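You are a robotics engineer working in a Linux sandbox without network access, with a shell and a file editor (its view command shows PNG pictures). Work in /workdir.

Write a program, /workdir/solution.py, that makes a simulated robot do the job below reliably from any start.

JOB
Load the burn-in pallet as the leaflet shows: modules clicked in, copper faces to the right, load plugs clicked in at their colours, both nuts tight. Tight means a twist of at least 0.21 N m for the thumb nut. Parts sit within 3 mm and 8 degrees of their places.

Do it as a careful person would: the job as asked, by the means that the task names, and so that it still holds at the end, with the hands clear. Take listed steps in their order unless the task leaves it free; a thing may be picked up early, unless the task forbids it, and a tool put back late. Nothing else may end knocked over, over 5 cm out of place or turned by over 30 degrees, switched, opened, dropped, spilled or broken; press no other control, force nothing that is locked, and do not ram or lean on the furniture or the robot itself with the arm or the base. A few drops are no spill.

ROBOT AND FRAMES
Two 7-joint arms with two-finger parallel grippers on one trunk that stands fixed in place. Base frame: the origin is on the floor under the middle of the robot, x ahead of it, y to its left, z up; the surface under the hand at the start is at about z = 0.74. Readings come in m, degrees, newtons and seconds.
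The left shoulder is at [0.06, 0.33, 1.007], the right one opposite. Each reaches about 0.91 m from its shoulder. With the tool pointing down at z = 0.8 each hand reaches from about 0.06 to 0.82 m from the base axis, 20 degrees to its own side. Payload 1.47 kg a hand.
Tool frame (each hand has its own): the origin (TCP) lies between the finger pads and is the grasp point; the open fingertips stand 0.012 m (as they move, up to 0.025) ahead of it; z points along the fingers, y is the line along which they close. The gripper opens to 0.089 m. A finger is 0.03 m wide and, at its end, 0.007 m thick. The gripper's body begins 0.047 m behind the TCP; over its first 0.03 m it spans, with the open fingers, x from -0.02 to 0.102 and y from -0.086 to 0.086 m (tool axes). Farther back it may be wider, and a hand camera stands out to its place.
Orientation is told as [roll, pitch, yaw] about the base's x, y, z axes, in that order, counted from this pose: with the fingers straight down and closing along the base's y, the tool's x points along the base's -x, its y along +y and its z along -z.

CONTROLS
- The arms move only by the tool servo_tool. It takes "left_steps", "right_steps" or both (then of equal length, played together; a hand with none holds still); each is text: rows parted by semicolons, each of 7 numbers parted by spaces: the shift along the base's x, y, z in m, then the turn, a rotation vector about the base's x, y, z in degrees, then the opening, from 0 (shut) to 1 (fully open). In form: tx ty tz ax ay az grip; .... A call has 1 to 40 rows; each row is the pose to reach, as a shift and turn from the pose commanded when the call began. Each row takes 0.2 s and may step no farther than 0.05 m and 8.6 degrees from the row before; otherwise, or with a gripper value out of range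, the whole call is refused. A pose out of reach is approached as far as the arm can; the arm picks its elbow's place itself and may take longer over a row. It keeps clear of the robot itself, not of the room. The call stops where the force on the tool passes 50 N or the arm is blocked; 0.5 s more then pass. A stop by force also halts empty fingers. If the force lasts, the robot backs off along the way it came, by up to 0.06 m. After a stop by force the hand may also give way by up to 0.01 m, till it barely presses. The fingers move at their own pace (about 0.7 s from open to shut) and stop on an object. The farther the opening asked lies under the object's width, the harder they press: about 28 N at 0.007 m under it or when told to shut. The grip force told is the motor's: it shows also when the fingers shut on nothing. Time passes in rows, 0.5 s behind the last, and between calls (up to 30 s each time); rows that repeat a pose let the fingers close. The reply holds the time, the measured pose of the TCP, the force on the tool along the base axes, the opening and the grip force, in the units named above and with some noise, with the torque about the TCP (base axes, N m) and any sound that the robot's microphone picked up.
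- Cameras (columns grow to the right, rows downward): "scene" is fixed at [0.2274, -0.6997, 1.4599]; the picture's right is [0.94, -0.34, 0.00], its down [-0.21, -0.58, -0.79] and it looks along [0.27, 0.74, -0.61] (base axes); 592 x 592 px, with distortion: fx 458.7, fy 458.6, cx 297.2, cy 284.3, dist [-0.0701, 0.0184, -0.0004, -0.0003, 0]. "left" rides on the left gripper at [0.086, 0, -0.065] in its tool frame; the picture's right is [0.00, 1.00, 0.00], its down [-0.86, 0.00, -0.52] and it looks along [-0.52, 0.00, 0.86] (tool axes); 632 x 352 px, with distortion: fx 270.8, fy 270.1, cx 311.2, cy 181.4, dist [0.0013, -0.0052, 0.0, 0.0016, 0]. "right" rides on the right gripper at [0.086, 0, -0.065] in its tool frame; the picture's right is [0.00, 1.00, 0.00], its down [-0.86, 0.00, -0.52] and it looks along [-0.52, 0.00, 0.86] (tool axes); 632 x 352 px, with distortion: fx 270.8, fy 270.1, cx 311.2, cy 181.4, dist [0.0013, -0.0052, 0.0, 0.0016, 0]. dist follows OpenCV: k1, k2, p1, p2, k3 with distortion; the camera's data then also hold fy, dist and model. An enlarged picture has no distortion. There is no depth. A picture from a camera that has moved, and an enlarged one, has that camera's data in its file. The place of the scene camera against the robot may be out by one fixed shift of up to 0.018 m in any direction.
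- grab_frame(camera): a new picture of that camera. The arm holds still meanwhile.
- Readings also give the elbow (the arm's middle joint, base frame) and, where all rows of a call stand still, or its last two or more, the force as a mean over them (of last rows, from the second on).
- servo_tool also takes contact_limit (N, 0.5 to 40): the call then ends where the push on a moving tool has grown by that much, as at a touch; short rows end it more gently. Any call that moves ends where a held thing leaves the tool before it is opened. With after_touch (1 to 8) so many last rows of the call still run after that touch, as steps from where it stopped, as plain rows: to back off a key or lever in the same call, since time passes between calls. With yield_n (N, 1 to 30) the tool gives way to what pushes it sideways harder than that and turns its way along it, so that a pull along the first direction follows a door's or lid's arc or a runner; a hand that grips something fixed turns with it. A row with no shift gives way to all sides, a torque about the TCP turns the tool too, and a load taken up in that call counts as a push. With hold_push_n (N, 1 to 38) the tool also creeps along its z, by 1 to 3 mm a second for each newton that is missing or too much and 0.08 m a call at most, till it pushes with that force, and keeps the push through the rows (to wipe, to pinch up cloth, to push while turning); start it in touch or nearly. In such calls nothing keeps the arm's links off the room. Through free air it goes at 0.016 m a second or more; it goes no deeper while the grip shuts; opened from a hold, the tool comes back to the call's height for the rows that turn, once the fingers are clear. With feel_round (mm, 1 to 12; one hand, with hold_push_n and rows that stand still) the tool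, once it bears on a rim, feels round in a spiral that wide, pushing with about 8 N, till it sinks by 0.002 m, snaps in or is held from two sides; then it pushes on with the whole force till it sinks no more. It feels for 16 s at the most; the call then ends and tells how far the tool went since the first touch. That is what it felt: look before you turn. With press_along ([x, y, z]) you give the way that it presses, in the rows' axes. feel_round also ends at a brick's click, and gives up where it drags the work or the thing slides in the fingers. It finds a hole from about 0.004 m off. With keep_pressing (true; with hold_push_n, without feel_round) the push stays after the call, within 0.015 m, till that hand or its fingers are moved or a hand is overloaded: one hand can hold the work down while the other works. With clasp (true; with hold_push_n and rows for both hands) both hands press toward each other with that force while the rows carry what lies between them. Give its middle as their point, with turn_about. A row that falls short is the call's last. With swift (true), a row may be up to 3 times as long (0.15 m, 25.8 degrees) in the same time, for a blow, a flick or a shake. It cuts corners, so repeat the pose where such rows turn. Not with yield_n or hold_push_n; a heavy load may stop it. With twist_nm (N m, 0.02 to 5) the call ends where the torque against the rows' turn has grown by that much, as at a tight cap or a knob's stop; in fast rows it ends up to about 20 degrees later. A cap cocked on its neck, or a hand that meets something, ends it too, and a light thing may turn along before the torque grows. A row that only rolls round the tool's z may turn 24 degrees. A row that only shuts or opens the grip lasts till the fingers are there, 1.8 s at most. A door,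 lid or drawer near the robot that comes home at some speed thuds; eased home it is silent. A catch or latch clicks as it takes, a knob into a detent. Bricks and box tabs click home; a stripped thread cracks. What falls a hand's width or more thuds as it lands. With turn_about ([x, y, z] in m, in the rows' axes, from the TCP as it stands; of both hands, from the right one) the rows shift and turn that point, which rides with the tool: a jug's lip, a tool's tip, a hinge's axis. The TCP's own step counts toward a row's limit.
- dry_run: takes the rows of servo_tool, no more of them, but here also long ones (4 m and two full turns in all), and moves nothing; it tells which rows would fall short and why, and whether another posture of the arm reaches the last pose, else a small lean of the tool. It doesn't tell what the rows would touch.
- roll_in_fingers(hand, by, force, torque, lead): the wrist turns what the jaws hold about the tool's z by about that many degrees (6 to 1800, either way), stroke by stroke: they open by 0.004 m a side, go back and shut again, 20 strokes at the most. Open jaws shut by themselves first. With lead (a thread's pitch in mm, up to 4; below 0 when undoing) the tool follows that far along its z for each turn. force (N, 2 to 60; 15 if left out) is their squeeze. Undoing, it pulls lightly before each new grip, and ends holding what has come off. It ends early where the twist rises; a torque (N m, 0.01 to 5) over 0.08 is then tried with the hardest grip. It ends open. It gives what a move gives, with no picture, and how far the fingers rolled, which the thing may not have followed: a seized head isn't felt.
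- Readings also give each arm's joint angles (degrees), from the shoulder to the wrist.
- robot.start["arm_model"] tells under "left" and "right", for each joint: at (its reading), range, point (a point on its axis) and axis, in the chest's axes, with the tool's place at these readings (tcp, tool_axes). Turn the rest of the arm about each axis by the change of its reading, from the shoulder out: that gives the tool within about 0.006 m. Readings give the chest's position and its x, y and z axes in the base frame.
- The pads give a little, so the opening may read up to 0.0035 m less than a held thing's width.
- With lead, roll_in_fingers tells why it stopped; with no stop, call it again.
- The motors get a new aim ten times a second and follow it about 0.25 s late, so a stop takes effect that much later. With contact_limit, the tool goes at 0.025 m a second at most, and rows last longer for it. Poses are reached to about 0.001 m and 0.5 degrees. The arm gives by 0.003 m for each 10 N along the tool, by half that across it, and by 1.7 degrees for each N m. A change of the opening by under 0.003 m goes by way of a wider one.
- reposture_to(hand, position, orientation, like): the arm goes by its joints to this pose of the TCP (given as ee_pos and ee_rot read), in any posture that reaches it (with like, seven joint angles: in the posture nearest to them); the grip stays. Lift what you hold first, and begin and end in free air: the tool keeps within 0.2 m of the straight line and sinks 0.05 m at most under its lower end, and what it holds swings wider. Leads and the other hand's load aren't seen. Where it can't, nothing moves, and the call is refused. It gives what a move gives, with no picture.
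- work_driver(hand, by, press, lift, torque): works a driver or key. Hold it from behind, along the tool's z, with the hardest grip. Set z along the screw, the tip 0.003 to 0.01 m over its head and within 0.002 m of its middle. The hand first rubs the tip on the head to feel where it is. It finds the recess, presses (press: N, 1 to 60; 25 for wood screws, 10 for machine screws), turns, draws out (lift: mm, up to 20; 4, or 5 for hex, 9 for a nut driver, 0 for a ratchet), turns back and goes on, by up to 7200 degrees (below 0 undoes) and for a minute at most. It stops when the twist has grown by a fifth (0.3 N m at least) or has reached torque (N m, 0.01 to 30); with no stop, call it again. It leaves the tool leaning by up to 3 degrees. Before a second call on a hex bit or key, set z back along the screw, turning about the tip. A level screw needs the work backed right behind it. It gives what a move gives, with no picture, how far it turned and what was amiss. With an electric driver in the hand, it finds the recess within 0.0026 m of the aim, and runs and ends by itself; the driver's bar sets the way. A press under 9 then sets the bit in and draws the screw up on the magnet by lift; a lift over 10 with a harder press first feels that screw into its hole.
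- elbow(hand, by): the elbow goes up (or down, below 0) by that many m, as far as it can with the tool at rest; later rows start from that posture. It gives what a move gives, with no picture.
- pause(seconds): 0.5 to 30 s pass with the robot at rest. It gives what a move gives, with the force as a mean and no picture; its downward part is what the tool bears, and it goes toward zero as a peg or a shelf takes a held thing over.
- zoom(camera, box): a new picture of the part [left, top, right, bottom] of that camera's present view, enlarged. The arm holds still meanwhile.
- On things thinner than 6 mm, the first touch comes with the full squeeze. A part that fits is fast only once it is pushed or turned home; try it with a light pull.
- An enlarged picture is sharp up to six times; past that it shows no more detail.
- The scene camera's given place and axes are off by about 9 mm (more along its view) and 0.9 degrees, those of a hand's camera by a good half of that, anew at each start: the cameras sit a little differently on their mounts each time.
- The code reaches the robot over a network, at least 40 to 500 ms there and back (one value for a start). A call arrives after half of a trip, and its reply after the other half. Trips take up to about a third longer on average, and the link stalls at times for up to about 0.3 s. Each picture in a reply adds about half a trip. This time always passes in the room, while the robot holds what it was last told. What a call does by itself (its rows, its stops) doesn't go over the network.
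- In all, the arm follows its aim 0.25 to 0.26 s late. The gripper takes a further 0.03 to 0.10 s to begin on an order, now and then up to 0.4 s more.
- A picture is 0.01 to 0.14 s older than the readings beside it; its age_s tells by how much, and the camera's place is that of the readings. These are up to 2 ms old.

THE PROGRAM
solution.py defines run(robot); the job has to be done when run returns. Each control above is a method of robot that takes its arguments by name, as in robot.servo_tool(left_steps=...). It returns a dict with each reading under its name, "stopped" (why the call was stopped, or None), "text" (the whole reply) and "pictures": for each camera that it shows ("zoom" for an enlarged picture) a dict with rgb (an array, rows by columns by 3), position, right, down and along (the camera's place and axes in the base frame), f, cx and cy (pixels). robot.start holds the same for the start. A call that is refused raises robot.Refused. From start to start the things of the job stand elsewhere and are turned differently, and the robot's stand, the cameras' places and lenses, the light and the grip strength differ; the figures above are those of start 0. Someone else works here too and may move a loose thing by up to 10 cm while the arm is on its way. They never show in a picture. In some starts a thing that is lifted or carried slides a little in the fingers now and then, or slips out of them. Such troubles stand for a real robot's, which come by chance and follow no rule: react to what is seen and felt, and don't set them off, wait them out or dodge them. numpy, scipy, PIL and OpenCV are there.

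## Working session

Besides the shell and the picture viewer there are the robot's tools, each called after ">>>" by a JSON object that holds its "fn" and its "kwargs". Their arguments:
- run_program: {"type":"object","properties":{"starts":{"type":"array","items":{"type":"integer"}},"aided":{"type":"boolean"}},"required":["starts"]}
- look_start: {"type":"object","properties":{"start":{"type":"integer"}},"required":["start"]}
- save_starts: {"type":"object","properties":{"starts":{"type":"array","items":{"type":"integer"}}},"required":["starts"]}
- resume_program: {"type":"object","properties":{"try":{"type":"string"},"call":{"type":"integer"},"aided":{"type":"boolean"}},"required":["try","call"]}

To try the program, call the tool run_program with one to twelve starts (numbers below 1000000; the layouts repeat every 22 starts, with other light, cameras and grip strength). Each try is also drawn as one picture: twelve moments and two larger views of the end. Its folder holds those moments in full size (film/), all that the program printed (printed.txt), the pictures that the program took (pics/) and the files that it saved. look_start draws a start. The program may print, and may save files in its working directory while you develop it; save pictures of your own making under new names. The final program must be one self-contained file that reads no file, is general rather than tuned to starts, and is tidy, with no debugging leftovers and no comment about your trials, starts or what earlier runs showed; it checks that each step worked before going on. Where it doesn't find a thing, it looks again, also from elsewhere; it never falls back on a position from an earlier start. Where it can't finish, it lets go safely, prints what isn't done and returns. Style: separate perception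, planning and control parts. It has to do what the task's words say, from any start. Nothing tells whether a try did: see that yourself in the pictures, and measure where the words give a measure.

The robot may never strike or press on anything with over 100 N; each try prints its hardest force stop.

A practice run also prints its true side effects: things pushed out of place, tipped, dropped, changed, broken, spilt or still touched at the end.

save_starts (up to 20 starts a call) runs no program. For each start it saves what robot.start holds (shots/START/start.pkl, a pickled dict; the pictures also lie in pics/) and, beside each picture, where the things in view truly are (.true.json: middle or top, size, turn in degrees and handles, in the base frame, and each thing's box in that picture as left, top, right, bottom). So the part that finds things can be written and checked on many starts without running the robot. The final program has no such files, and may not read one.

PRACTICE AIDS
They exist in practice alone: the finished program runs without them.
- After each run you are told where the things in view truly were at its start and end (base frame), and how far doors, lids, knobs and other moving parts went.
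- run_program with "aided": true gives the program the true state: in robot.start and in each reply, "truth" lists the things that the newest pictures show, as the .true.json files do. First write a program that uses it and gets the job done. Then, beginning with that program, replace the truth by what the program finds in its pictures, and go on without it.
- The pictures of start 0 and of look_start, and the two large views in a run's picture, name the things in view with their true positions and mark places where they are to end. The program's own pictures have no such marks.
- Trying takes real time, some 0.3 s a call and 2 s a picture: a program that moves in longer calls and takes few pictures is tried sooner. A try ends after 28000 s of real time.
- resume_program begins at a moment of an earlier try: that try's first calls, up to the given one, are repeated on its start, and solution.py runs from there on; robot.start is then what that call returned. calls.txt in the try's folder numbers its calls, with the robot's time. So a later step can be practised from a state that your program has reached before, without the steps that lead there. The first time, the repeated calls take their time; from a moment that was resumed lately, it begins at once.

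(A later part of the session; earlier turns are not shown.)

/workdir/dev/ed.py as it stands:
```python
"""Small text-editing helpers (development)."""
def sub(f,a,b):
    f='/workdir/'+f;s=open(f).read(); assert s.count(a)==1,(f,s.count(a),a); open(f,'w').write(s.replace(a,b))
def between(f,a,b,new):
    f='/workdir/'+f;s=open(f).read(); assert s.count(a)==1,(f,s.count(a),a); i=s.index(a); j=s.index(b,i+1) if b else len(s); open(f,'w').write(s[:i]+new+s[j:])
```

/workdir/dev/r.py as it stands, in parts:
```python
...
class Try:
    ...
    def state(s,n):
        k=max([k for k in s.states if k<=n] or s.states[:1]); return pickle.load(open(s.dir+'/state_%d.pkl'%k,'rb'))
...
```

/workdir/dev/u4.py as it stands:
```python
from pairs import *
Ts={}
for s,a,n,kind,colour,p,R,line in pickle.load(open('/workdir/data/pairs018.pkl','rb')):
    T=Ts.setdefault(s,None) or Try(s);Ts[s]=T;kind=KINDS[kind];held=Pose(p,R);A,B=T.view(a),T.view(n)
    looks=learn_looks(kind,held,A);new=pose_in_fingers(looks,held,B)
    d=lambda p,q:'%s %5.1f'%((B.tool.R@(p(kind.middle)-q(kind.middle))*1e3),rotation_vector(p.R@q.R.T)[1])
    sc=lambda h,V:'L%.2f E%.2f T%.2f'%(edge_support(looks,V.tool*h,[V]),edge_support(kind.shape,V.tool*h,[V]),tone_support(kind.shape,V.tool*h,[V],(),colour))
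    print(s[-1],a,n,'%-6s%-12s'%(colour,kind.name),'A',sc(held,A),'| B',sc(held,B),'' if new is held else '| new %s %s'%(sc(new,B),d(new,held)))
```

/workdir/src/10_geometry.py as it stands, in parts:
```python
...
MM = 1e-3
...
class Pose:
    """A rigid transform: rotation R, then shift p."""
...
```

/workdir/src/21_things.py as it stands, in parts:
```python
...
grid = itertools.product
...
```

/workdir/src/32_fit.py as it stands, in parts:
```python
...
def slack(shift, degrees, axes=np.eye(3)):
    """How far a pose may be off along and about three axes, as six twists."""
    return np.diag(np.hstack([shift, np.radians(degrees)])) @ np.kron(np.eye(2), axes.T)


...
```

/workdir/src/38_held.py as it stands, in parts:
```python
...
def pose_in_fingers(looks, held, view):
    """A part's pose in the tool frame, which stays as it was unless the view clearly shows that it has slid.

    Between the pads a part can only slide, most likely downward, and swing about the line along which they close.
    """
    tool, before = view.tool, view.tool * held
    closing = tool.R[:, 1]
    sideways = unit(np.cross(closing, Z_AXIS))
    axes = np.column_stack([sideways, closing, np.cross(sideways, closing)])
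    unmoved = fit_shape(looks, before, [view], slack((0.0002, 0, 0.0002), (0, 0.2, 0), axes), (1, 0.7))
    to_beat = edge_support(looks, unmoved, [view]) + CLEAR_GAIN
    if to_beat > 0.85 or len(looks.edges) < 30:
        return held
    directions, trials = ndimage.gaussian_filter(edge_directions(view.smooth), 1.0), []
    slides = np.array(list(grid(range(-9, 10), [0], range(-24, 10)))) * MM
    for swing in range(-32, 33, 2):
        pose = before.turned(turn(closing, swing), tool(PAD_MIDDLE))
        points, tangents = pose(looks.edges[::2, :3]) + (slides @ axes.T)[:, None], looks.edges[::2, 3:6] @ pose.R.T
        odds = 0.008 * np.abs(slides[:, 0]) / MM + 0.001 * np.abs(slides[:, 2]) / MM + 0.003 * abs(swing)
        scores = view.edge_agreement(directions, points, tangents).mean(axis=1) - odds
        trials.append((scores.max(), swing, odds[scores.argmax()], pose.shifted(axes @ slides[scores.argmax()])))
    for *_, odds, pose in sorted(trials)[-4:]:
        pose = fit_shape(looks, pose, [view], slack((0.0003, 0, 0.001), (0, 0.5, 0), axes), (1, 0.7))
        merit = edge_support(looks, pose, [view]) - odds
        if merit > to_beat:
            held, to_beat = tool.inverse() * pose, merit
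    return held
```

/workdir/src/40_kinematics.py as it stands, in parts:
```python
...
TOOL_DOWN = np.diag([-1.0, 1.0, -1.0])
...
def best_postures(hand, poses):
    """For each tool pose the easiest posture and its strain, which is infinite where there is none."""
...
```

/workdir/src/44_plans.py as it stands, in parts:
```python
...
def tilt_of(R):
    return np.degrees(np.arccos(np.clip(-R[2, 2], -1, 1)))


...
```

```bash
cd /workdir/dev; python3 - <<'E'
from ed import *
f='src/38_held.py'
sub(f,'''    slides = np.array(list(grid(range(-9, 10), [0], range(-24, 10)))) * MM
    for swing in range(-32, 33, 2):''','''    slides = np.array(list(grid(range(-9, 10), [0], range(-14, 7)))) * MM
    for swing in range(-20, 21, 2):''')
sub(f,'''        odds = 0.008 * np.abs(slides[:, 0]) / MM + 0.001 * np.abs(slides[:, 2]) / MM + 0.003 * abs(swing)''','''        odds = 0.012 * np.abs(slides[:, 0]) / MM + 0.004 * np.abs(slides[:, 2]) / MM + 0.02 * abs(swing)''')
sub(f,'''slack((0.0003, 0, 0.001), (0, 0.5, 0), axes)''','''slack((0.0003, 0, 0.001), (0, 0.1, 0), axes)''')
E
python3 u4.py | grep new; python3 q7.py 017_start0 017_start4 017_start5 | cut -c1-150
```

```text
4 67 71       power module A L0.87 E0.65 T0.43 | B L0.44 E0.42 T0.71 | new L0.84 E0.69 T0.56 [ 0.   0.  -4.1]   0.0
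4 67 74       power module A L0.87 E0.65 T0.43 | B L0.44 E0.42 T0.57 | new L0.84 E0.70 T0.67 [ 0.1  0.  -4.1]   0.0
4 239 243 blue  load plug    A L0.87 E0.52 T1.00 | B L0.23 E0.27 T1.00 | new L0.57 E0.61 T1.00 [-1.9  0.1 -5.2]   0.0
4 239 246 blue  load plug    A L0.87 E0.52 T1.00 | B L0.23 E0.26 T1.00 | new L0.56 E0.60 T1.00 [-0.2  0.  -5.3]   0.0
4 340 344 white load plug    A L0.71 E0.57 T0.45 | B L0.26 E0.15 T0.27 | new L0.48 E0.56 T0.45 [ 0.   0.3 -3.4]  -0.1
0 230 234 red   load plug    A L0.62 E0.32 T1.00 | B L0.42 E0.13 T1.00 | new L0.57 E0.45 T1.00 [-0.1  0.  -3.9]   0.0
8 210 214 blue  load plug    A L0.77 E0.76 T0.56 | B L0.50 E0.06 T1.00 | new L0.74 E0.48 T1.00 [ 0.1  0.  -4.5]  -0.0
0 112 117 power module  n370 self 0.72 zero 0.59 | [0. 0. 0.]   0.0 | test [ 0.1 -0.   0.5]   1.9  0.7s
0 187 191 heat sink     n343 self 0.84 zero 0.66 | [0. 0. 0.]   0.0 | test [-0. -0.  6.]   0.0  0.8s
0 230 234 load plug     n134 self 0.81 zero 0.59 | [-0.2  0.  -3. ]   0.0 | test [-0.3  0.  -2.5]   0.0  0.4s
0 261 265 load plug     n252 self 0.59 zero 0.41 | [0. 0. 0.]   0.0 | test [-0.  0.  6.]  -0.0  0.5s
0 292 296 load plug     n239 self 0.73 zero 0.38 | [-1.2  0.   1.6]  -2.0 | test [-0.  0.  6.]   0.0  0.5s
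0 309 313 load plug     n324 self 0.82 zero 0.66 | [0. 0. 0.]   0.0 | test [-0.  0.  6.]   0.0  0.6s
4 103 108 power module  n400 self 0.87 zero 0.39 | [-0.3 -0.  -5.6]  -0.1 | test [-0.2 -0.  -5.6]  -0.1  0.7s
4 103 118 power module  n400 self 0.87 zero 0.39 | [-0.4  0.  -4.7]   1.8 | test [-0.3 -0.  -4.8]   1.8  0.8s
4 103 128 power module  n400 self 0.87 zero 0.40 | [ 0.   0.  -4.2]  -1.9 | test [-0.1  0.  -4.1]  -1.9  0.8s
5 178 183 heat sink     n396 self 0.86 zero 0.71 | [0. 0. 0.]   0.0 | test [-0. -0.  6.]   0.0  1.1s
5 207 211 heat sink     n389 self 0.80 zero 0.68 | [0. 0. 0.]   0.0 | test [ 0. -0.  6.]  -0.0  0.8s
5 289 294 load plug     n315 self 0.86 zero 0.61 | [0. 0. 0.]   0.0 | test [ 1.1  0.  -1. ]   0.0  0.6s
5 306 310 load plug     n350 self 0.78 zero 0.66 | [0. 0. 0.]   0.0 | test [-0.  0.  6.]   0.0  0.6s
5 322 326 load plug     n333 self 0.82 zero 0.65 | [0. 0. 0.]   0.0 | test [-1.4  0.   5.1]   0.1  0.7s
```

```bash
cd /workdir; L=runs/018_start4/log.txt; n=$(grep -n "is not in its seat" $L | head -1 | cut -d: -f1); sed -n "$((n-24)),$((n+26))p" $L | cut -c1-210
```

```text
  #144 362s servo r n11 contact=3.0 [ 699.4 -361.7  839.6] [0.0, 20.0, -161.1] F [ 0.3  0.  -0.6] w56.2 q  
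  #145 zoom r 
  = confirm heat sink True views 1 match 0.65 d[-0.3 -0.1  0. ] r[ 0.  0. -0.] truth-est [-0.2 -0.5  0.3] yaw -161.0 tilt 0 cpu0.1
  #146 365s servo r n10 contact=3.0 [ 699.7 -362.6  807. ] [0.0, 20.0, -161.1] F [ 0.  -0.7  0. ] w56.2 q  
  #147 366s servo r n2  [ 699.7 -362.5  807.2] [0.0, 20.0, -161.1] F [-0.1 -0.1  0. ] w40.9 q  
  #148 zoom r 
  = squared_by_pads actual d[-0.5 -0.6 -0. ] r[-0.1 -0.1  0.2] kept d[-0.5  0.  -0. ] r[ 0.  -0.1  0. ] cpu0.0
  #149 368s servo r n4  [ 699.5 -361.4  827.7] [0.0, 20.1, -161.1] F [ 0.4 -0.8 -1.3] w40.9 q  
> fit Stop(P(610.7 151.1 833.0 y-91.4 t20.0) o57) -52
  #150 373s servo r n17  [612.  149.7 928.7] [-0.1, 20.0, -91.5] F [-0.2  0.5 -0.5] w40.9 q [ 19  51  33  58 -11  62 -46] 
  #151 375s servo r n6 contact=3.0 [610.8 150.5 907. ] [-0.1, 20.0, -91.5] F [ 0.1 -0.2 -0.7] w40.9 q  
  #152 zoom r 
  = pose_in_fingers n 352 same cpu0.7
  = look_at_load heat sink truth-est [ 0.1  0.5 -4.9] yaw -92.0 tilt 1 cpu0.7
  = follow_pallet True d[ 0.4 -0.3  0. ] r[0.  0.  0.1] sup 0.77 n 565
  #153 379s servo r n25 contact=3.0 [610.7 150.4 869.3] [-0.2, 19.8, -91.6] F [ 0.  -1.5 -0.7] w40.9 q [ 18  54  32  63 -12  54 -46] ["stopped in row 12 (right hand): the force on the tool changed by as much as
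  #154 399s servo r n3 hold_pu=8 feel_ro=4 [612.8 149.8 835.9] [-0.1, 21.0, -91.2] F [-0.2 -0.9  6.4] w41.0 q  ['the right tool went since the first touch: [0.0019, -0.0008, -0.0024]']
  #155 400s servo r n1  [612.9 149.7 836. ] [-0.1, 21.0, -91.3] F [-2.   2.5  4. ] w41.0 q  
  #156 401s servo r n7 contact=3.0 [612.5 149.8 836. ] [0.0, 21.2, -91.3] F [-0.4 -0.1 -0.3] w41.0 q  ["stopped in row 5 (right hand): the force on the tool changed by as much as was asked; the commanded pose n
  #157 408s servo r n3 hold_pu=8 feel_ro=4 [610.4 147.7 835.7] [0.7, 22.9, -91.4] F [-1.9 -0.8  6.7] w40.9 q  ['the right tool went since the first touch: [-0.0021, -0.0022, -0.0004]', 'stopped in row 3 (right 
  #158 410s servo r n7 contact=3.0 [611.4 148.  835.6] [0.7, 22.9, -91.4] F [-0.5  0.9  0.2] w40.9 q  ["stopped in row 5 (right hand): the force on the tool changed by as much as was asked; the commanded pose n
  = insert 0.002 off [2.9 0.3 2.4] clicks 0 cpu0.1
  #159 411s servo r n2  [610.7 148.5 835.8] [0.7, 22.9, -91.4] F [-0.   0.4 -0.1] w57.2 q  
  #160 413s servo r n6  [611.7 147.8 865.7] [0.7, 22.9, -91.4] F [-0.4 -0.9 -0.6] w57.2 q  
!! MISHAP the heat sink is not in its seat [611.3 157.1 792.7]
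> refresh [611.3 157.1 792.7] heat sink
> look_round [611.3 157.1 792.7]
> park 
  #161 419s servo r n22  [ 301.6 -549.2 1060.2] [-0.1, -0.2, 144.8] F [-0.2  0.1  0.9] w57.2 q [-45 -29   2 129   1  80  -8] 
  #162 420s repos r n1  [ 300.6 -550.2 1059.9] [0.0, -0.2, 145.0] F [ 0.6 -0.2  0.3] w57.2 q [-44 -29   1 129   0  80  -8] 
  #163 424s servo l n14  [573.2 171.9 920.5] [-0.3, 30.8, 162.4] F [-0.9  0.1  0.4] w0.1 q [-18   1  34 137  -4  10   3] 
  #164 zoom l 
  #165 426s servo l n7  [515.2 188.8 890.4] [0.0, 54.7, 163.0] F [0.  0.2 0.1] w0.1 q  
  #166 zoom l 
  #167 432s servo l n20  [608.  138.1 923.9] [0.1, 10.2, 82.5] F [ 1.  -0.3 -0.1] w0.1 q [-39  50  77  93 -42  71 -54] 
  #168 zoom l 
  = follow_pallet True d[-0.2  0.3  0. ] r[ 0.  0. -0.] sup 0.79 n 2449
  = confirm sleeve True views 2 match 0.97 d[ 0.1 -0.2  0. ] r[0. 0. 0.] truth-est [-0.4 -0.2  0.3] yaw 175.0 tilt 0 cpu0.1
  = confirm locking bar True views 3 match 0.95 d[0.2 0.1 0. ] r[ 0.  0. -0.] truth-est [ 0.2 -0.9  0.3] yaw -88.0 tilt 0 cpu0.2
  = add: lacking [('heat sink', 1), ('load plug', 1)] 
  = add: lacking [('heat sink', 1), ('load plug', 1)] plug:0.79 plug:0.40
  = hunt  heat sink at [611.3 157.1 792.7] reach 0.17 views 3 -> 0.92 heat sink@P(612.1 156.6 765.5 y-91.3 t1.5) truth-est [ 0.1 -0.9  0.5] yaw -91.0 tilt 1 cpu8.9
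> look_round [611.9 155.9 792.5]
  #169 453s servo l n25  [543.2 127.5 907.7] [0.0, 44.1, -157.5] F [ 0.  -0.6  1.1] w0.1 q [-22   8  56 130 -75  43 112] 
  #170 zoom l 
  #171 456s servo l n8  [630.6 166.  925.3] [-0.2, 9.9, -157.6] F [-0.1  0.   0.1] w0.1 q  
  #172 zoom l 
  #173 460s servo l n15  [622.7 139.4 924.6] [-0.2, 9.9, 122.7] F [ 0.2  0.5 -0.1] w0.1 q [-39  47  75  97 -46  65 -11] 
  #174 zoom l 
  = hunt  heat sink at [611.9 155.9 792.5] reach 0.04 views 5 -> 0.91 heat sink@P(611.8 156.1 765.2 y-91.4 t1.0) truth-est [ 0.3 -0.7  0.8] yaw -91.0 tilt 1 cpu9.8
  = take_in heat sink@P(611.8 156.1 765.2 y-91.4 t1.0) seated True cpu0.0
```

```bash
cd /workdir; L=runs/018_start4/log.txt; n=$(grep -n "sleeve slipped" $L | head -1 | cut -d: -f1); sed -n "$((n-5)),$((n+190))p" $L | grep -v "zoom" | cut -c1-200
```

```text
  = squared_by_pads actual d[-1.1  0.5  0.5] r[-0.  -0.2 -0.1] kept d[-1.1  0.   0.5] r[ 0.  -0.2  0. ] cpu0.0
  #357 937s servo l n4  [641.1 484.2 825.4] [0.0, 10.2, -165.1] F [-0.8  1.3 -0.3] w21.8 q  
> fit Stop(P(606.8 -43.2 818.3 y88.7 t10.0) o38) 150
  #358 941s servo l n21  [619.4 151.2 926.1] [1.1, 6.2, 127.6] F [-0.9 -2.9 -0.1] w0.0 q [-12  24  34  97 -10  57 -28] ['heard: thud', 'stopped in row 16 (left hand): the held thing left the tool; the
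!! MISHAP the sleeve slipped out of the fingers [617.7 152.5 893.8]
> refresh [617.7 152.5 893.8] sleeve
> look_round [617.7 152.5 893.8]
  #359 944s servo l n12  [623.2 195.8 921.5] [-0.1, 31.3, 83.1] F [-0.2  0.2  0.4] w0.0 q  
  #361 948s servo l n15  [550.  230.3 888.8] [-0.2, 54.9, 132.3] F [0.6 0.3 0.6] w0.0 q [ -81   46   92  142   67   -6 -123] 
  #363 953s servo l n18  [519.1 130.6 890.5] [0.1, 54.9, -167.6] F [ 0.3  0.  -0.1] w0.0 q [ -8  46  65 130  67 -82 -42] 
  = follow_pallet True d[-0.3  0.4  0. ] r[ 0.   0.  -0.1] sup 0.69 n 1677
  = confirm locking bar True views 3 match 0.90 d[-0.   0.3  0. ] r[ 0.   0.  -0.1] truth-est [ 0.3 -1.1  0.3] yaw -88.0 tilt 0 cpu0.2
  = add: lacking [] eeve:0.90* eeve:0.60
  = add: lacking [] plug:0.31
== ADVANCE sleeve call 364 t 953 real 1635 cpu 167
  = plan_next 150 cpu2.4
> run sleeve@P(580.5 312.3 739.7 y0.0 t0.0) Carry(fit left w22 c0.6 Stop(P(579.1 312.7 804.3 y165.0 t10.0) o38) Stop(P(606.3 -42.8 818.3 y88.6 t10.0) o38)) 150
  #365 961s servo l n13  [578.7 311.9 891.4] [0.1, 10.2, 164.9] F [-0.5 -0.4  0.9] w38.0 q [ -39   60   80   86  115  -74 -151] 
  #366 963s servo l n9 contact=3.0 [579.1 312.9 851.3] [0.0, 10.2, 164.9] F [ 0.4  0.  -0.9] w38.0 q  
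  = confirm sleeve True views 1 match 0.98 d[ 0.  -0.2  0. ] r[0. 0. 0.] truth-est [-0.5 -0.1  0.3] yaw 175.0 tilt 0 cpu0.0
  #368 967s servo l n13 contact=3.0 [579.8 311.6 805.3] [-0.2, 9.7, 164.9] F [-0.5 -0.3  0.2] w38.0 q [ -38   65   73   91  109  -66 -147] 
  #369 969s servo l n2  [579.8 311.6 805.3] [-0.2, 9.7, 164.9] F [ 0.1  0.4 -0. ] w21.5 q  
  = squared_by_pads actual d[-1.  -0.4  0.7] r[-0.2  0.2 -0. ] kept d[-1.   0.   0.7] r[0.  0.2 0. ] cpu0.0
  #371 972s servo l n7  [579.7 312.5 846.9] [-0.2, 9.7, 164.9] F [ 0.4 -0.2  0.7] w21.5 q  
> fit Stop(P(606.3 -42.8 818.3 y88.6 t10.0) o38) 150
  #372 974s servo l n16  [589.8 166.3 923.4] [-0.2, 8.0, 133.4] F [ 0.2  0.3 -0.3] w21.5 q [ -12   74   96   62   99  -94 -175] ['left hand out of reach, approached as far as the arm can: row 9 (row 9
> park 
  #373 978s servo l n15  [ 298.4  547.6 1058.7] [-0.3, 0.2, -145.2] F [ 0.2 -0.2 -0.3] w21.5 q [-113   42  112  107  140  -91 -140] 
  #374 reposture_to REFUSED it found no way there; nothing moved
> park 
  #375 983s servo l n21  [521.7 116.9 966.1] [4.1, 5.9, 123.9] F [-0.3  0.1 -0.7] w21.5 q [ -12   66   93   69  114  -94 -175] ['left hand out of reach, approached as far as the arm can: row 16 (row 1
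  #376 984s servo l n3  [521.6 117.  966. ] [4.0, 5.9, 124.0] F [-0.2 -0.1 -0. ] w21.5 q  
!! MISHAP the way is blocked [606.3 -42.8 930.2]
> set_down Stop(P(419.7 58.2 805.2 y150.0 t9.8) o38)
  #377 987s servo l n8  [420.9  61.5 927.7] [0.1, 9.9, 150.1] F [ 0.   0.3 -0.7] w21.5 q  
  #378 992s servo l n20 contact=3.0 [418.4  60.7 836.6] [0.1, 9.9, 150.0] F [-0.3 -0.3  0.3] w21.5 q [ -14   56   81  113  110  -65 -115] 
  = pose_in_fingers n 73 same cpu0.0
  = look_at_load sleeve truth-est [ 0.2 -0.8  0.5] yaw 161.0 tilt 0 cpu0.0
  #380 995s servo l n13 contact=3.0 [420.3  57.9 805.4] [0.1, 9.4, 150.0] F [ 0.4 -0.3  1.6] w21.5 q [ -12   58   78  113  106  -64 -113] ["stopped in row 11 (left hand): the force on the tool changed
  #381 996s servo l n2  [420.4  57.9 805.4] [0.1, 9.4, 150.1] F [0.2 0.1 0. ] w37.5 q  
  #382 999s servo l n8  [419.3  56.  851.7] [0.1, 9.4, 150.0] F [0.5 0.8 0.2] w37.5 q  
  = free_hand [[420.   58.  772.7]] cpu0.4
> refresh [420.   58.  772.7] sleeve
> look_round [420.   58.  772.7]
  #383 1002s servo l n10  [424.   38.3 924.8] [0.0, 10.2, 103.1] F [ 0.4 -1.3  0.4] w0.0 q  
  #385 1005s servo l n10  [379.5 151.8 890.1] [0.4, 54.9, 113.2] F [-0.2 -1.3  0. ] w0.0 q  
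  #387 1010s servo l n19  [439.9  60.9 924.7] [-0.1, 10.0, -177.0] F [ 0.1 -0.8  0.7] w0.0 q [ -9  51  83  98 117 -79 -92] 
  = follow_pallet True d[-0.  -0.1  0. ] r[ 0.  0. -0.] sup 0.77 n 1764
  = add: lacking [] eeve:0.96*
  = add: lacking [] 
> refresh [606.3 -42.8 930.2] sleeve
> look_round [606.3 -42.8 930.2]
  #389 1015s servo l n10  [504.8 -34.8 890.1] [0.4, 54.9, 176.2] F [ 0.1  0.3 -0.2] w0.0 q  
  #391 1018s servo l n10  [586.5 -37.6 913.7] [2.1, 24.8, -177.0] F [0.1 0.8 0.1] w0.0 q  ['left hand out of reach, approached as far as the arm can: row 7 (row 7: the arm is stretched; short by 0.006
> park 
  #392 1023s servo l n18  [ 302.   546.5 1059.3] [0.0, -0.1, -145.3] F [-0.1  0.1  0.1] w0.0 q [-112   42  111  106  141  -91 -141] 
  #393 1030s repos l n1  [ 300.7  550.  1060.2] [0.0, 0.1, -145.2] F [-0.1 -0.1  0.2] w0.0 q [-44 -30   1 129   0  80  -8] 
> park 
  #394 1034s servo l n18  [624.4 -43.6 925.4] [0.1, 9.8, -174.2] F [-0.2  0.4 -0.4] w0.0 q [ 10  44  40  70 -36  69  58] 
  #396 1039s servo l n15  [612.2 -62.9 925. ] [0.0, 10.3, 105.7] F [-0.3 -0.6 -0.4] w0.0 q [ -1  52  59  70 -40  69 -20] 
  = follow_pallet True d[-0.2 -0.2  0. ] r[ 0.  0. -0.] sup 0.62 n 1351
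  = confirm locking bar True views 2 match 0.93 d[-0.  -0.1  0. ] r[0. 0. 0.] truth-est [ 0.3 -1.   0.3] yaw -88.0 tilt 0 cpu0.1
  = add: lacking [] 
== ADVANCE sleeve call 397 t 1039 real 1774 cpu 172
  = plan_next 150 cpu1.4
> run sleeve@P(420.7 58.0 739.7 y0.0 t0.0) Carry(fit right w22 c0.4 Stop(P(420.7 58.0 805.2 y-150.0 t0.0) o38) Stop(P(606.0 -44.6 819.2 y-106.4 t0.0) o38)) 150
> park 
  #398 1046s servo l n19  [ 300.9  551.8 1059.7] [0.0, -0.2, -145.2] F [ 0.3 -0.2  0.4] w0.0 q [-148   54  133  126  -36   96   30] 
  #399 1051s repos l n1  [ 300.4  549.7 1059.9] [0.1, 0.0, -144.9] F [ 0.7  0.1 -0.5] w0.0 q [-43 -29   1 129   0  80  -7] 
  #400 1055s servo r n18  [420.   57.2 883.2] [0.1, 0.2, -149.9] F [-0.5 -0.3 -0.5] w38.3 q [  0  25  53 109 -24  56  33] 
  #401 1058s servo r n8 contact=3.0 [420.7  57.9 849.6] [0.1, 0.2, -150.0] F [-0.1 -0.1  0.2] w38.3 q  
  = confirm sleeve True views 1 match 0.99 d[0. 0. 0.] r[0. 0. 0.] truth-est [-0.8 -0.   0.3] yaw 161.0 tilt 0 cpu0.1
  #403 1061s servo r n12 contact=3.0 [420.7  57.3 807. ] [0.1, 0.2, -150.0] F [ 0.4 -0.3  0.9] w38.3 q  
  #404 1063s servo r n2  [420.8  57.2 807.2] [0.1, 0.3, -150.0] F [-0.  -0.  -0.1] w21.7 q  
  = squared_by_pads actual d[-0.4 -0.9  1.8] r[ 0.1 -0.3  0.1] kept d[-0.4  0.   1.8] r[ 0.  -0.3  0. ] cpu0.0
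  #406 1065s servo r n4  [421.2  58.3 825.6] [0.0, 0.3, -150.0] F [-0.4 -0.9  0. ] w21.7 q  
> fit Stop(P(606.0 -44.6 819.2 y-106.4 t0.0) o38) 150
  #407 1068s servo r n11  [605.8 -45.7 934.3] [-0.1, 0.2, -106.7] F [-0.5 -0.5 -0.2] w21.7 q  
  = pose_in_fingers n 186 same cpu0.5
  = look_at_load sleeve truth-est [ 0.2 -0.7  0.1] yaw -155.0 tilt 0 cpu0.5
  = follow_pallet True d[-0.3 -0.1  0. ] r[0.  0.  0.2] sup 0.79 n 301
  #409 1076s servo r n33 contact=3.0 [605.8 -44.8 821. ] [0.0, 0.5, -106.3] F [-0.5 -0.1  0.1] w21.7 q [ -7  48  48  87 -38  61 -24] ["stopped in row 32 (right hand): the force on the tool changed by 
  = insert -0.000 off [ 0.  -0.3 -0. ] clicks 4 cpu0.0
  #410 1078s servo r n2  [605.8 -44.8 821. ] [-0.1, 0.5, -106.3] F [ 0.1 -0.1 -0.2] w37.6 q  
  #411 1080s servo r n7  [605.1 -45.4 861.5] [0.0, 0.5, -106.2] F [ 0.1 -0.2 -0.1] w37.6 q  
  = shows sleeve True views 1 match 0.90 d[-0.3  1.   0. ] r[0. 0. 0.] truth-est [ 0.2 -1.3  0.3] yaw -154.0 tilt 0 cpu0.1
== ADVANCE sleeve call 412 t 1080 real 1844 cpu 175
  = plan_next -150 cpu1.0
> run sleeve@P(614.8 295.4 739.7 y0.0 t0.0) Carry(fit left w22 c0.4 Stop(P(614.8 295.4 805.2 y-120.0 t0.0) o38) Stop(P(612.7 255.3 819.2 y103.7 t0.0) o38)) -150
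> park 
  #413 1086s servo r n17  [ 300.9 -548.3 1057.2] [-0.2, 0.0, 144.9] F [ 0.5  0.3 -0.1] w37.6 q [-69 -32  20 129  11  81 -18] 
  #414 1088s repos r n1  [ 300. -550. 1060.] [0.0, 0.0, 145.0] F [ 0.1 -0.2 -0.2] w37.6 q [-43 -30   0 129   0  80  -7] 
  #415 1092s servo l n13  [614.6 295.6 883.8] [0.1, -0.1, -119.8] F [-0.2  0.2  0. ] w37.9 q [-21  23  28 103 -12  56  72] 
  #416 1094s servo l n8 contact=3.0 [616.4 294.7 849.7] [0.1, -0.1, -119.8] F [-0.3  0.8 -0.4] w37.9 q  
  = confirm sleeve True views 1 match 0.89 d[ 0.2 -0.1  0. ] r[0. 0. 0.] truth-est [-0.  -0.2  0.3] yaw 50.0 tilt 0 cpu0.1
  #418 1098s servo l n12 contact=3.0 [614.3 295.8 806.4] [0.2, -0.1, -119.8] F [0.3 0.6 0.1] w37.9 q  
  #419 1099s servo l n2  [614.4 295.6 806.3] [0.1, -0.1, -119.8] F [-0.1  0.   0.1] w21.6 q  
  = squared_by_pads actual d[-0.   0.8  1.1] r[0.2 0.  0.2] kept d[-0.   0.   1.1] r[0. 0. 0.] cpu0.0
  #421 1102s servo l n6  [614.8 294.6 840.2] [0.1, -0.1, -119.8] F [ 0.6  0.8 -0.4] w21.6 q  
> fit Stop(P(612.7 255.3 819.2 y103.7 t0.0) o38) -150
  #422 1107s servo l n22  [613.5 255.2 931.4] [-0.1, 0.0, 104.1] F [ 0.7  0.  -0.6] w21.6 q [-37  28  54  98 -25  66 -51] 
  = pose_in_fingers n 156 same cpu0.0
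  = look_at_load sleeve truth-est [-0.4 -0.3 -0. ] yaw -87.0 tilt 0 cpu0.0
  = follow_pallet True d[0.5 0.1 0. ] r[ 0.   0.  -0.2] sup 0.74 n 285
  #424 1111s servo l n33 contact=3.0 [614.1 254.  896.2] [0.2, -0.3, 103.6] F [ 0.5  0.2 -0.3] w21.6 q [-35  30  52 100 -27  62 -50] ["stopped in row 13 (left hand): the force on the tool changed by a
  #425 1124s servo l n3 hold_pu=8 feel_ro=4 [611.9 254.5 820.3] [-0.3, 0.0, 103.6] F [-2.   0.9  3.3] w21.6 q  ['the left tool went since the first touch: [-0.0024, -0.0002, -0.0001]', 'stopped in row
  = insert -0.000 off [ 0.5 -1.7 -0. ] clicks 6 cpu0.0
  #426 1126s servo l n2  [611.7 254.5 820.2] [-0.3, 0.0, 103.6] F [-0.  -0.2  0.1] w37.6 q  
  #427 1129s servo l n11  [611.6 255.7 888.9] [-0.3, 0.0, 103.6] F [ 0.2 -0.2  0.3] w37.6 q  
  = shows sleeve True views 1 match 0.87 d[-1.9 -0.   0. ] r[0. 0. 0.] truth-est [ 0.3 -0.2  0.3] yaw -88.0 tilt 0 cpu0.1
== ADVANCE sleeve call 428 t 1129 real 1939 cpu 176
== ADVANCE locking bar call 428 t 1129 real 1939 cpu 176
  = plan_next 0 cpu2.4
> run locking bar@P(755.7 34.0 739.7 y92.4 t0.0) Carry(slide left w28 c8.1 Stop(P(749.7 176.0 769.6 y92.4 t10.0) o38) Stop(P(719.7 296.0 769.6 y92.4 t10.0) o44)) 0
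> look_round [755.7  34.  745.7] 2
  #429 1137s servo l n17  [661.2  72.9 893.1] [0.1, 54.7, 156.8] F [ 0.5  0.1 -0.8] w0.0 q [ 42  30 -26 123 -23 -29  29] 
  #430 1138s servo l n2 contact=3.0 [661.5  73.8 890.7] [0.1, 54.7, 156.8] F [-1.   0.3  0.3] w0.0 q  
  #432 1140s servo l n6  [718.6  51.3 918.9] [0.2, 31.0, 157.0] F [ 0.  -0.4 -0.3] w0.0 q  
  = confirm locking bar True views 2 match 0.87 d[0.1 0.  0. ] r[0. 0. 0.] truth-est [ 0.2 -1.   0.3] yaw -88.0 tilt 0 cpu0.2
  #434 1145s servo l n15  [747.8 176.7 890. ] [0.1, 10.2, 92.5] F [-0.3  0.1  0.7] w37.7 q [ -8  59  41  49 -25  76 -67] 
  #435 1150s servo l n20 contact=3.0 [749.  175.9 798.4] [0.1, 10.2, 92.6] F [ 1.  -0.2  0.2] w37.7 q [ -9  64  38  55 -27  65 -67] 
  = confirm locking bar True views 1 match 0.75 d[ 0.1 -0.2  0. ] r[ 0.  0. -0.] truth-est [ 0.1 -0.8  0.3] yaw -88.0 tilt 0 cpu0.1
  #437 1153s servo l n10 contact=3.0 [750.1 176.5 769.2] [0.1, 10.2, 92.6] F [-0.7  0.4  0. ] w37.7 q  
  #438 1155s servo l n2  [750.  176.5 769. ] [0.1, 10.2, 92.6] F [ 0.   0.1 -0.1] w28.1 q  
  = squared_by_pads actual d[ 1.   0.6 -0. ] r[ 0.  -0.2  0.2] kept d[ 1.  0. -0.] r[ 0.  -0.2  0. ] cpu0.0
> slide Carry(slide left w28 c8.1 Stop(P(749.7 176.0 769.6 y92.4 t10.0) o38) Stop(P(719.7 296.0 769.6 y92.4 t10.0) o44))
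  #440 1162s servo l n27 contact=8.0 [719.1 295.6 769.3] [0.0, 10.5, 92.6] F [-0.5 -0.4  0. ] w28.1 q [-26  59  40  74 -28  57 -73] 
  #441 1163s servo l n2  [718.6 295.9 769.2] [-0.3, 10.1, 92.6] F [ 0.1 -0.  -0.3] w43.7 q  
  #442 1165s servo l n6  [719.4 294.9 799.2] [-0.3, 10.1, 92.5] F [-0.1 -0.6  0.1] w43.7 q  
== ADVANCE locking bar call 442 t 1165 real 1993 cpu 179
  = plan_next 0 cpu0.1
> run locking bar@P(725.7 153.7 739.7 y92.4 t0.0) Carry(fit left w28 c1.7 Stop(P(725.8 151.7 770.0 y92.4 t0.0) o44) Stop(P(609.8 103.3 850.0 y88.6 t0.0) o44)) 0
> look_round [725.7 153.7 745.7] 2
  #443 1168s servo l n9  [720.5 131.5 924.3] [-0.2, 9.7, 85.2] F [-0.7  0.1 -0.3] w0.0 q  
  #445 1174s servo l n26  [733.9 172.6 923.9] [0.0, 9.7, -114.9] F [ 0.6 -0.4 -0.4] w0.0 q [ 11  50  11  50 -18  78  86] 
  = confirm locking bar True views 2 match 0.82 d[ 0.1 -1.2  0. ] r[0.  0.  0.1] truth-est [ 0.2 -0.5  0.3] yaw -87.0 tilt 0 cpu0.2
  #447 1181s servo l n24  [726.  150.2 887.1] [0.0, -0.1, 92.5] F [ 1.  -0.7 -1.1] w43.8 q [ -1  56  37  51 -31  79 -60] 
  #448 1186s servo l n19 contact=3.0 [725.9 151.4 799. ] [0.0, -0.1, 92.6] F [ 0.3 -0.4 -1.2] w43.8 q [ -4  61  37  58 -35  69 -57] 
  = confirm locking bar True views 1 match 0.79 d[-0.3 -0.   0. ] r[0.  0.  0.1] truth-est [ 0.5 -0.5  0.3] yaw -87.0 tilt 0 cpu0.1
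  #450 1189s servo l n10 contact=3.0 [726.  150.5 769.8] [0.0, -0.1, 92.6] F [-0.1  1.4 -0.2] w43.8 q  
  #451 1190s servo l n2  [725.9 150.2 769.9] [-0.1, -0.1, 92.6] F [ 0.1 -0.3  0. ] w28.3 q  
  = squared_by_pads actual d[-0.1  0.5 -0.1] r[-0.1  0.1  0.1] kept d[-0.1  0.  -0.1] r[0.  0.1 0. ] cpu0.0
  #453 1193s servo l n5  [725.8 150.7 791.8] [0.0, -0.1, 92.6] F [-0.9  0.5 -3. ] w28.3 q  
> fit Stop(P(609.8 103.3 850.0 y88.6 t0.0) o44) 0
  #454 1195s servo l n9  [664.8 126.3 890.6] [-0.2, -0.1, 90.2] F [-0.6 -0.4 -0.3] w0.0 q  ['stopped in row 8 (left hand): the held thing left the tool; the commanded pose is now the measured one']
!! MISHAP the locking bar slipped out of the fingers [664.9 128.8 866.4]
> refresh [664.9 128.8 866.4] locking bar
> look_round [664.9 128.8 866.4]
  #455 1200s servo l n21  [628.5 113.3 920.6] [-0.2, 30.9, -158.5] F [-0.2  0.3  0.3] w0.0 q [  8  18  19 109 -46  41  80] 
  #457 1203s servo l n8  [565.3 109.1 890.9] [0.4, 54.9, -167.8] F [-0.3  0.6  0.7] w0.0 q  
  #459 1208s servo l n18  [596.7 203.7 890.7] [0.4, 55.1, 131.8] F [0.1 0.8 0. ] w0.0 q [ -60   50   69  109 -176  -14  113] 
  = follow_pallet True d[-0.6  0.3  0. ] r[0.  0.  0.4] sup 0.71 n 1314
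  = add: lacking []  bar:0.90*  bar:0.58  bar:0.45  bar:0.39  bar:0.37
  = add: lacking [] plug:0.42
== ADVANCE locking bar call 460 t 1208 real 2054 cpu 182
  = plan_next 0 cpu1.5
> run locking bar@P(766.7 154.0 739.7 y91.3 t0.0) Carry(slide left w28 c7.5 Stop(P(763.4 296.1 769.6 y-88.7 t10.0) o38) Stop(P(718.4 376.1 769.6 y-88.7 t10.0) o44)) 0
> look_round [766.7 154.  745.7] 2
  #461 1215s servo l n12  [728.9 161.2 920.5] [0.0, 31.0, 166.0] F [-0.2  0.  -0.7] w0.0 q  
  #463 1218s servo l n7  [668.8 177.7 892.2] [-0.6, 54.9, 165.5] F [0.6 0.5 0.1] w0.0 q  
  = confirm locking bar True views 2 match 0.87 d[0.3 0.1 0. ] r[ 0.  0. -0.] truth-est [ 0.  -0.1  0.3] yaw -89.0 tilt 180 cpu0.3
  #465 1225s servo l n23  [763.3 295.2 896.9] [0.1, -10.0, -88.6] F [0.7 0.9 0.1] w38.3 q [-13  61  35  41 -20  81  99] 
```

```bash
cd /workdir/dev; cat > u6.py <<'E'
from r import *
np.set_printoptions(precision=0,suppress=True,linewidth=200)
for name in sys.argv[1:]:
    T=Try(name);state={'left':0,'right':0}
    for n,(c,kw,r) in T.calls.items():
        if c=='zoom': continue
        h=kw.get('hand') or ('left' if 'left_steps' in kw else 'right')
        q=np.array(r[h+'_joint angles']);bad=q[5]<0 or abs(q[4])>100
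        R=Rotation.from_euler('xyz',r[h+'_ee_rot'],degrees=True).as_matrix()@TOOL_DOWN
        if bad!=state[h] or (bad and 'out of reach' in r['text']):
            b,s=best_postures(h,[Pose(r[h+'_ee_pos'],R)])
            print(name[-1],n,h[0],c[:5],'bad' if bad else 'ok ',q,'best',b[0],'%.1f'%s[0],'tilt %.0f'%tilt_of(R),'OUT' if 'out of reach' in r['text'] else '')
        state[h]=bad
E
python3 u6.py 018_start4 018_start0 018_start6 018_start7 018_start8 018_start9 | head -70; cat ../src/46_routes.py
```

```text
4 165 l servo bad [-16.   8.  35. 162.   6. -44.  -8.] best [-17.   9.  37. 162.   7. -44.  -8.] 0.4 tilt 55 
4 167 l servo ok  [-39.  51.  77.  94. -42.  72. -54.] best [ -5.  24.  25.  96.   0.  60. -80.] 0.1 tilt 10 
4 234 l servo bad [  26.   -4.   20.  143.  123.   15. -133.] best [-10.   7.  36. 154. -48. -32.  16.] 0.2 tilt 50 
4 241 l servo ok  [ -66.  -21.  104.  133.  -27.   12. -112.] best [ 115.   21.  -76.  133.  -27.   12. -112.] 0.2 tilt 40 
4 245 l servo bad [ -73.  -38.  112.  137.  -25.   -5. -103.] best [ 107.   39.  -67.  137.  -14.   -5. -112.] 0.3 tilt 44 
4 252 l servo ok  [-34. -46.  14. 151.  17.  64. -53.] best [-14. -45.  -2. 152.   3.  62. -40.] 0.4 tilt 12 
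4 263 r servo bad [  20.   29.   37.  122. -108.   60.  136.] best [ 36.  54.  37. 104.  70. -75. -40.] 0.4 tilt 60 
4 269 r servo ok  [ 17. -45. -41. 128. -27.  89.  21.] best [-42. -30.  -1. 130.   0.  80.  -8.] 0.4 tilt 0 
4 302 r servo bad [  8.  17.  -6. 145.  -1. -37.   2.] best [  5.  17.  -1. 145.   0. -37.   0.] 0.0 tilt 55 
4 304 r servo ok  [-1. 47.  7. 61. -4. 76.  3.] best [ 4. 47. -3. 61.  3. 75.  0.] 0.5 tilt 3 
4 361 l servo bad [ -81.   47.   93.  143.   68.   -6. -123.] best [-84.  48.  81. 150. -11.  -9. -56.] 0.3 tilt 55 
4 372 l servo bad [ -13.   75.   97.   62.  100.  -95. -176.] best [  8.  14.   8. 109.   3.  50. -32.] 0.1 tilt 8 OUT
4 375 l servo bad [ -12.   66.   93.   70.  115.  -95. -175.] best [-28.   9.  52. 111.  -0.  60. -32.] 0.1 tilt 7 OUT
4 391 l servo bad [  27.   68.   64.   36.  102.  -80. -116.] best [ 59.  25. -24. 103.  -9.  34.  48.] 0.0 tilt 25 OUT
4 393 l repos ok  [-45. -30.   2. 130.   1.  80.  -8.] best [-43. -30.   1. 129.   0.  80.  -8.] 0.4 tilt 0 
4 429 l servo bad [ 42.  30. -27. 124. -24. -29.  29.] best [ 23.  28.   0. 125.  -0. -27.  -0.] 0.0 tilt 55 
4 432 l servo ok  [  0.  35.  27.  92. -29.  26.  18.] best [22. 32.  1. 94. -0. 23. -0.] 0.0 tilt 31 
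4 457 l servo bad [  18.   10.   14.  131. -100.   37.  130.] best [108.  48. -76. 140.   8.  -7.  56.] 0.3 tilt 55 
4 465 l servo ok  [-14.  61.  36.  42. -21.  82.  99.] best [ 1. 58. -4. 42. 14. 81. 88.] 2.4 tilt 10 
4 474 l servo bad [-76.  55.  68. 128. -61.  -1. -10.] best [-75.  48.  73. 134.  -6.  -6. -56.] 0.3 tilt 55 
4 477 l servo ok  [-26.  56.  62.  67. -45.  73. -20.] best [  2.  40.   9.  69.   0.  63. -40.] 0.1 tilt 10 
0 50 l servo bad [-19.  30.  11. 126. -29.  -5.  14.] best [-16.  29.  12. 127.  -4.  -6.  -8.] 0.0 tilt 30 
0 54 l servo ok  [ 10.  25.  24. 106. -48.  33.  66.] best [ 60.  26. -31. 109.  -8.  23.  40.] 0.0 tilt 30 
0 233 l servo bad [ -18.   20.   54.  135. -114.   40.  130.] best [101.  39. -58. 144.  25. -20.  32.] 0.2 tilt 50 
0 235 l servo ok  [-23.   4.  56. 135. -97.  27. 118.] best [119.  35. -84. 146.   0.  -9.  48.] 0.2 tilt 50 
0 236 l servo bad [ -19.   20.   55.  135. -115.   40.  129.] best [101.  39. -58. 144.  24. -20.  32.] 0.2 tilt 50 
0 242 l servo ok  [ 14. -29. -33. 138. -14.  56. -10.] best [-18. -24.  -5. 138.   3.  55. -24.] 0.2 tilt 12 
0 270 r servo bad [ 15.  39.  -4. 104.  -7. -19.   8.] best [ 13.  39.   0. 105.  -0. -19.   0.] 0.0 tilt 55 
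0 272 r servo ok  [ 52.  63. -52.  67.  13.  36.  52.] best [ 44.  56. -35.  67. -12.  36.  64.] 0.3 tilt 44 
0 276 r servo bad [  6.  40.  14. 102.  27. -20. -31.] best [ 14.  39.  -1. 104.   0. -19.   0.] 0.0 tilt 55 
0 278 r servo ok  [ 57.  72. -67.  65.  35.  41.  41.] best [ 43.  56. -35.  67. -12.  36.  64.] 0.3 tilt 44 
0 282 r servo bad [  4.  42.  18. 101.  33. -20. -39.] best [ 14.  40.  -1. 104.   0. -19.   0.] 0.0 tilt 55 
0 284 r servo ok  [ 57.  73. -69.  64.  38.  42.  40.] best [ 43.  56. -35.  66. -12.  37.  64.] 0.3 tilt 44 
0 288 r servo bad [  6.  40.  14. 103.  25. -20. -29.] best [ 13.  39.  -0. 104.   0. -19.   0.] 0.0 tilt 55 
0 290 r servo ok  [-20.  57.  39.  67.   6.  36. -61.] best [-17.  55.  34.  67.  12.  36. -64.] 0.3 tilt 44 
0 294 r servo bad [ 14.  39.  -3. 104.  -5. -19.   6.] best [ 13.  39.  -0. 104.  -0. -19.   0.] 0.0 tilt 55 
0 296 r servo ok  [ 52.  63. -53.  66.  14.  37.  51.] best [ 43.  56. -35.  67. -12.  36.  64.] 0.3 tilt 44 
0 300 r servo bad [  5.  40.  16. 102.  28. -20. -33.] best [ 13.  39.  -0. 105.   0. -19.   0.] 0.0 tilt 55 
0 302 r servo ok  [ 57.  72. -67.  65.  36.  41.  41.] best [ 43.  56. -35.  66. -12.  37.  64.] 0.3 tilt 44 
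0 306 r servo bad [  3.  41.  20. 101.  35. -20. -41.] best [ 13.  39.  -0. 105.   0. -19.   0.] 0.0 tilt 55 
0 308 r servo ok  [-15.  54.  31.  67.  17.  36. -67.] best [-18.  55.  35.  68.  12.  36. -64.] 0.2 tilt 44 
0 312 r servo bad [ 12.  39.   3. 104.   5. -19.  -6.] best [ 13.  39.  -0. 105.   0. -19.   0.] 0.0 tilt 55 
0 314 r servo ok  [-27.  63.  53.  67. -14.  36. -51.] best [-18.  56.  35.  67.  12.  36. -64.] 0.3 tilt 44 
0 318 r servo bad [ 20.  40. -15. 102. -28. -19.  33.] best [ 13.  39.   0. 104.   0. -18.   0.] 0.0 tilt 55 
0 320 r servo ok  [-31.  72.  67.  65. -36.  41. -41.] best [-17.  56.  34.  66.  12.  37. -64.] 0.3 tilt 44 
0 324 r servo bad [ 23.  41. -19. 101. -34. -20.  39.] best [ 13.  40.  -0. 104.   0. -19.   0.] 0.0 tilt 55 
0 326 r servo ok  [-31.  73.  68.  64. -38.  41. -40.] best [-17.  56.  34.  66.  12.  37. -64.] 0.3 tilt 44 
0 330 r servo bad [  -6.   42.   17.   85. -121.    1.  108.] best [ 13.  39.   0. 104.   0. -19.   0.] 0.0 tilt 55 
0 332 r servo ok  [-32.  76.  73.  64. -44.  43. -37.] best [-17.  56.  34.  66.  13.  37. -64.] 0.3 tilt 44 
0 336 r servo bad [ -18.   45.   33.   88. -118.    9.   97.] best [ 13.  40.   0. 104.   0. -19.   0.] 0.0 tilt 55 
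0 338 r servo ok  [  7.  55.  30.  62. -74.  56.  86.] best [ 44.  56. -35.  67. -12.  36.  64.] 0.3 tilt 44 
0 342 r servo bad [ -20.   46.   35.   89. -119.   10.   95.] best [ 13.  39.  -0. 105.   0. -19.   0.] 0.0 tilt 55 
0 344 r servo ok  [-33.  76.  74.  64. -45.  43. -37.] best [-17.  56.  35.  67.  12.  36. -64.] 0.3 tilt 44 
0 348 r servo bad [ -19.   46.   34.   89. -119.    9.   96.] best [ 13.  39.   0. 104.  -0. -19.   0.] 0.0 tilt 55 
0 350 r servo ok  [  7.  56.  31.  62. -74.  57.  86.] best [ 43.  56. -34.  66. -12.  37.  64.] 0.3 tilt 44 
0 354 r servo bad [ -21.   47.   38.   89. -118.   11.   93.] best [ 13.  39.  -0. 104.   0. -19.   0.] 0.0 tilt 55 
0 356 r servo ok  [-33.  76.  74.  64. -46.  44. -37.] best [-17.  56.  34.  66.  13.  37. -64.] 0.3 tilt 44 
0 360 r servo bad [ -20.   46.   36.   89. -118.   10.   95.] best [ 13.  39.  -0. 105.   0. -19.   0.] 0.0 tilt 55 
0 362 r servo ok  [  6.  56.  33.  62. -76.  57.  86.] best [ 43.  55. -35.  67. -12.  36.  64.] 0.3 tilt 44 
0 366 r servo bad [ -21.   46.   37.   89. -117.   11.   93.] best [ 13.  39.  -0. 104.  -0. -19.   0.] 0.0 tilt 55 
0 368 r servo ok  [  6.  56.  34.  62. -77.  58.  86.] best [ 43.  56. -34.  66. -12.  37.  64.] 0.3 tilt 44 
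0 372 r servo bad [ -24.   48.   42.   90. -118.   13.   91.] best [ 13.  39.   0. 104.  -0. -19.   0.] 0.0 tilt 55 
0 374 r servo ok  [-33.  77.  75.  64. -47.  44. -36.] best [-17.  56.  35.  67.  12.  36. -64.] 0.3 tilt 44 
0 378 r servo bad [ -22.   47.   38.   90. -118.   11.   93.] best [ 13.  39.   0. 105.  -0. -19.   0.] 0.0 tilt 55 
0 380 r servo ok  [-33.  76.  74.  64. -46.  44. -37.] best [-17.  55.  34.  67.  12.  36. -64.] 0.3 tilt 44 
0 384 r servo bad [ -20.   46.   36.   89. -118.   10.   94.] best [ 13.  39.   0. 105.  -0. -19.   0.] 0.0 tilt 55 
0 386 r servo ok  [  6.  56.  34.  62. -76.  58.  86.] best [ 43.  56. -34.  66. -12.  37.  64.] 0.3 tilt 44 
0 390 r servo bad [ -22.   47.   38.   90. -119.   11.   94.] best [ 13.  39.   0. 105.   0. -19.   0.] 0.0 tilt 55 
0 392 r servo ok  [-33.  76.  74.  64. -46.  44. -37.] best [-17.  56.  35.  67.  12.  36. -64.] 0.3 tilt 44 
0 396 r servo bad [ -20.   46.   35.   89. -119.   10.   95.] best [ 13.  39.   0. 105.  -0. -19.   0.] 0.0 tilt 55 
# =============================================================================
# Planning: routes and viewpoints
# =============================================================================

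ROUTE_MARGIN, SAFE_LEVEL = 0.014, 0.12
PARKED = {"left": Pose((0.30, 0.55, 1.06), tool_rotation(215)), "right": Pose((0.30, -0.55, 1.06), tool_rotation(145))}
SWEEP_LANES = {"left": (0.47, 0.17), "right": (-0.42, -0.12)}
SWEEP_STATIONS, SWEEP_HEIGHT = ((0.50, 12), (0.59, 31), (0.74, 31)), 1.08


def inward(hand, point):
    """The level direction from a point toward a shoulder."""
    return unit((SHOULDER[hand] - point) * (1, 1, 0))


def hover_over(tool, points, relief, floor, least):
    """The pose above a tool pose where all the points that ride with the tool clear a relief."""
    return tool.raised(max(least, sinking(tool(points), relief, floor) + 0.005))


def plan_route(hand, start, last_joint, goal, points, relief, floor):
    """A path for the points that ride with the tool: up, and across to above the goal.

    It passes over all that could stand on the bench, where the arm reaches that high.
    """
    allowed = max(0.0, *(sinking(pose(points), relief, floor) for pose in (start, goal)))
    routes = []
    for level, pull in grid((SAFE_LEVEL, SAFE_LEVEL / 2), (0.0, 0.05, 0.12, 0.2)):
        first, last = (pose.shifted(pull * inward(hand, pose.p)) for pose in (start, goal))
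        across = [first, *swing_path(hand, first, last_joint, last)]
        height = max(pose.p[2] + sinking(pose(points), relief, floor, level) for pose in across)
        across = [pose.raised(max(height - pose.p[2], 0.0)) for pose in across]
        ends = evenly_spaced([start, across[0]], 0.02, 8.0) + evenly_spaced([across[-1], goal], 0.02, 8.0)
        depth = max(sinking(pose(points), relief, floor) for pose in ends) - allowed
        beyond = np.isinf(best_postures(hand, across + ends)[1]).any()
        detour = max(height - floor - 0.2, 0.0) + pull / 2 + SAFE_LEVEL - level
        routes.append((100 * max(depth, 0.0) + beyond + detour, len(routes), [across[0], *across]))
        if routes[-1][0] < 0.025:
            break
    return min(routes)[2]


def sweep_poses(hand):
    """Tool poses from which a camera sees its half of the bench."""
    for y, stations in zip(SWEEP_LANES[hand], (SWEEP_STATIONS, SWEEP_STATIONS[::-1])):
        for x, tilt in stations:
            R = tool_rotation(180, tilt)
            yield Pose((x, y, SWEEP_HEIGHT) - R @ NOMINAL_CAMERA.p, R)


def calibration_poses(hand, pallet):
    """Tool poses from which a camera sees the pallet from different sides."""
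    middle = pallet(BOARD_TOP * MM * Z_AXIS)
    for swing, tilt, distance in ((0, 31, 0.26), (80, 5, 0.27), (0, -10, 0.25), (-80, 5, 0.27)):
        pose = viewing_pose(middle, distance, bearing(hand, middle) + 180 + swing, tilt)
        poses = [pose.shifted(pull * inward(hand, middle)) for pull in np.arange(0, 0.14, 0.012)]
        easy = np.flatnonzero(best_postures(hand, poses)[1] < 1.5)
        yield poses[easy[0] if len(easy) else -1]


def viewpoints(hand, point, distance, count, variant, points, relief, floor):
    """Tool poses from which a camera faces a point, from directions as different as the arm allows.

    Each variant begins with another direction.
    """
    ways = [*grid((31, 44, 10), (0, -40, 40, -80, 80)), *grid([55], (0, -30, 30))]
    for pull in np.arange(0, 0.6, 0.04):
        target = point + pull * unit((HANDY_SPOT[0], SHOULDER[hand][1], point[2]) - point)
        poses = [viewing_pose(target, distance, bearing(hand, target) + 180 + swing, tilt) for tilt, swing in ways]
        poses = [pose.raised(max(sinking(pose(points), relief, floor, SAFE_LEVEL), 0.0)) for pose in poses]
        poses = [pose for pose, strain in zip(poses, best_postures(hand, poses)[1]) if strain < 2.0]
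        if len(poses) > 2 * count:
            break
    eyes, chosen = np.array([pose(NOMINAL_CAMERA.p) for pose in poses]), [7 * variant % len(poses)]
    while len(chosen) < count:
        chosen.append(np.linalg.norm(eyes[:, None] - eyes[chosen], axis=2).min(axis=1).argmax())
    return [poses[index] for index in chosen]Traceback (most recent call last):
  File "/workdir/dev/u6.py", line 12, in <module>
    print(name[-1],n,h[0],c[:5],'bad' if bad else 'ok ',q,'best',b[0],'%.1f'%s[0],'tilt %.0f'%tilt_of(R),'OUT' if 'out of reach' in r['text'] else '')
    ~~~~~^^^^^^^^^^^^^^^^^^^^^^^^^^^^^^^^^^^^^^^^^^^^^^^^^^^^^^^^^^^^^^^^^^^^^^^^^^^^^^^^^^^^^^^^^^^^^^^^^^^^^^^^^^^^^^^^^^^^^^^^^^^^^^^^^^^^^^^^^^^^^
BrokenPipeError: [Errno 32] Broken pipe
```

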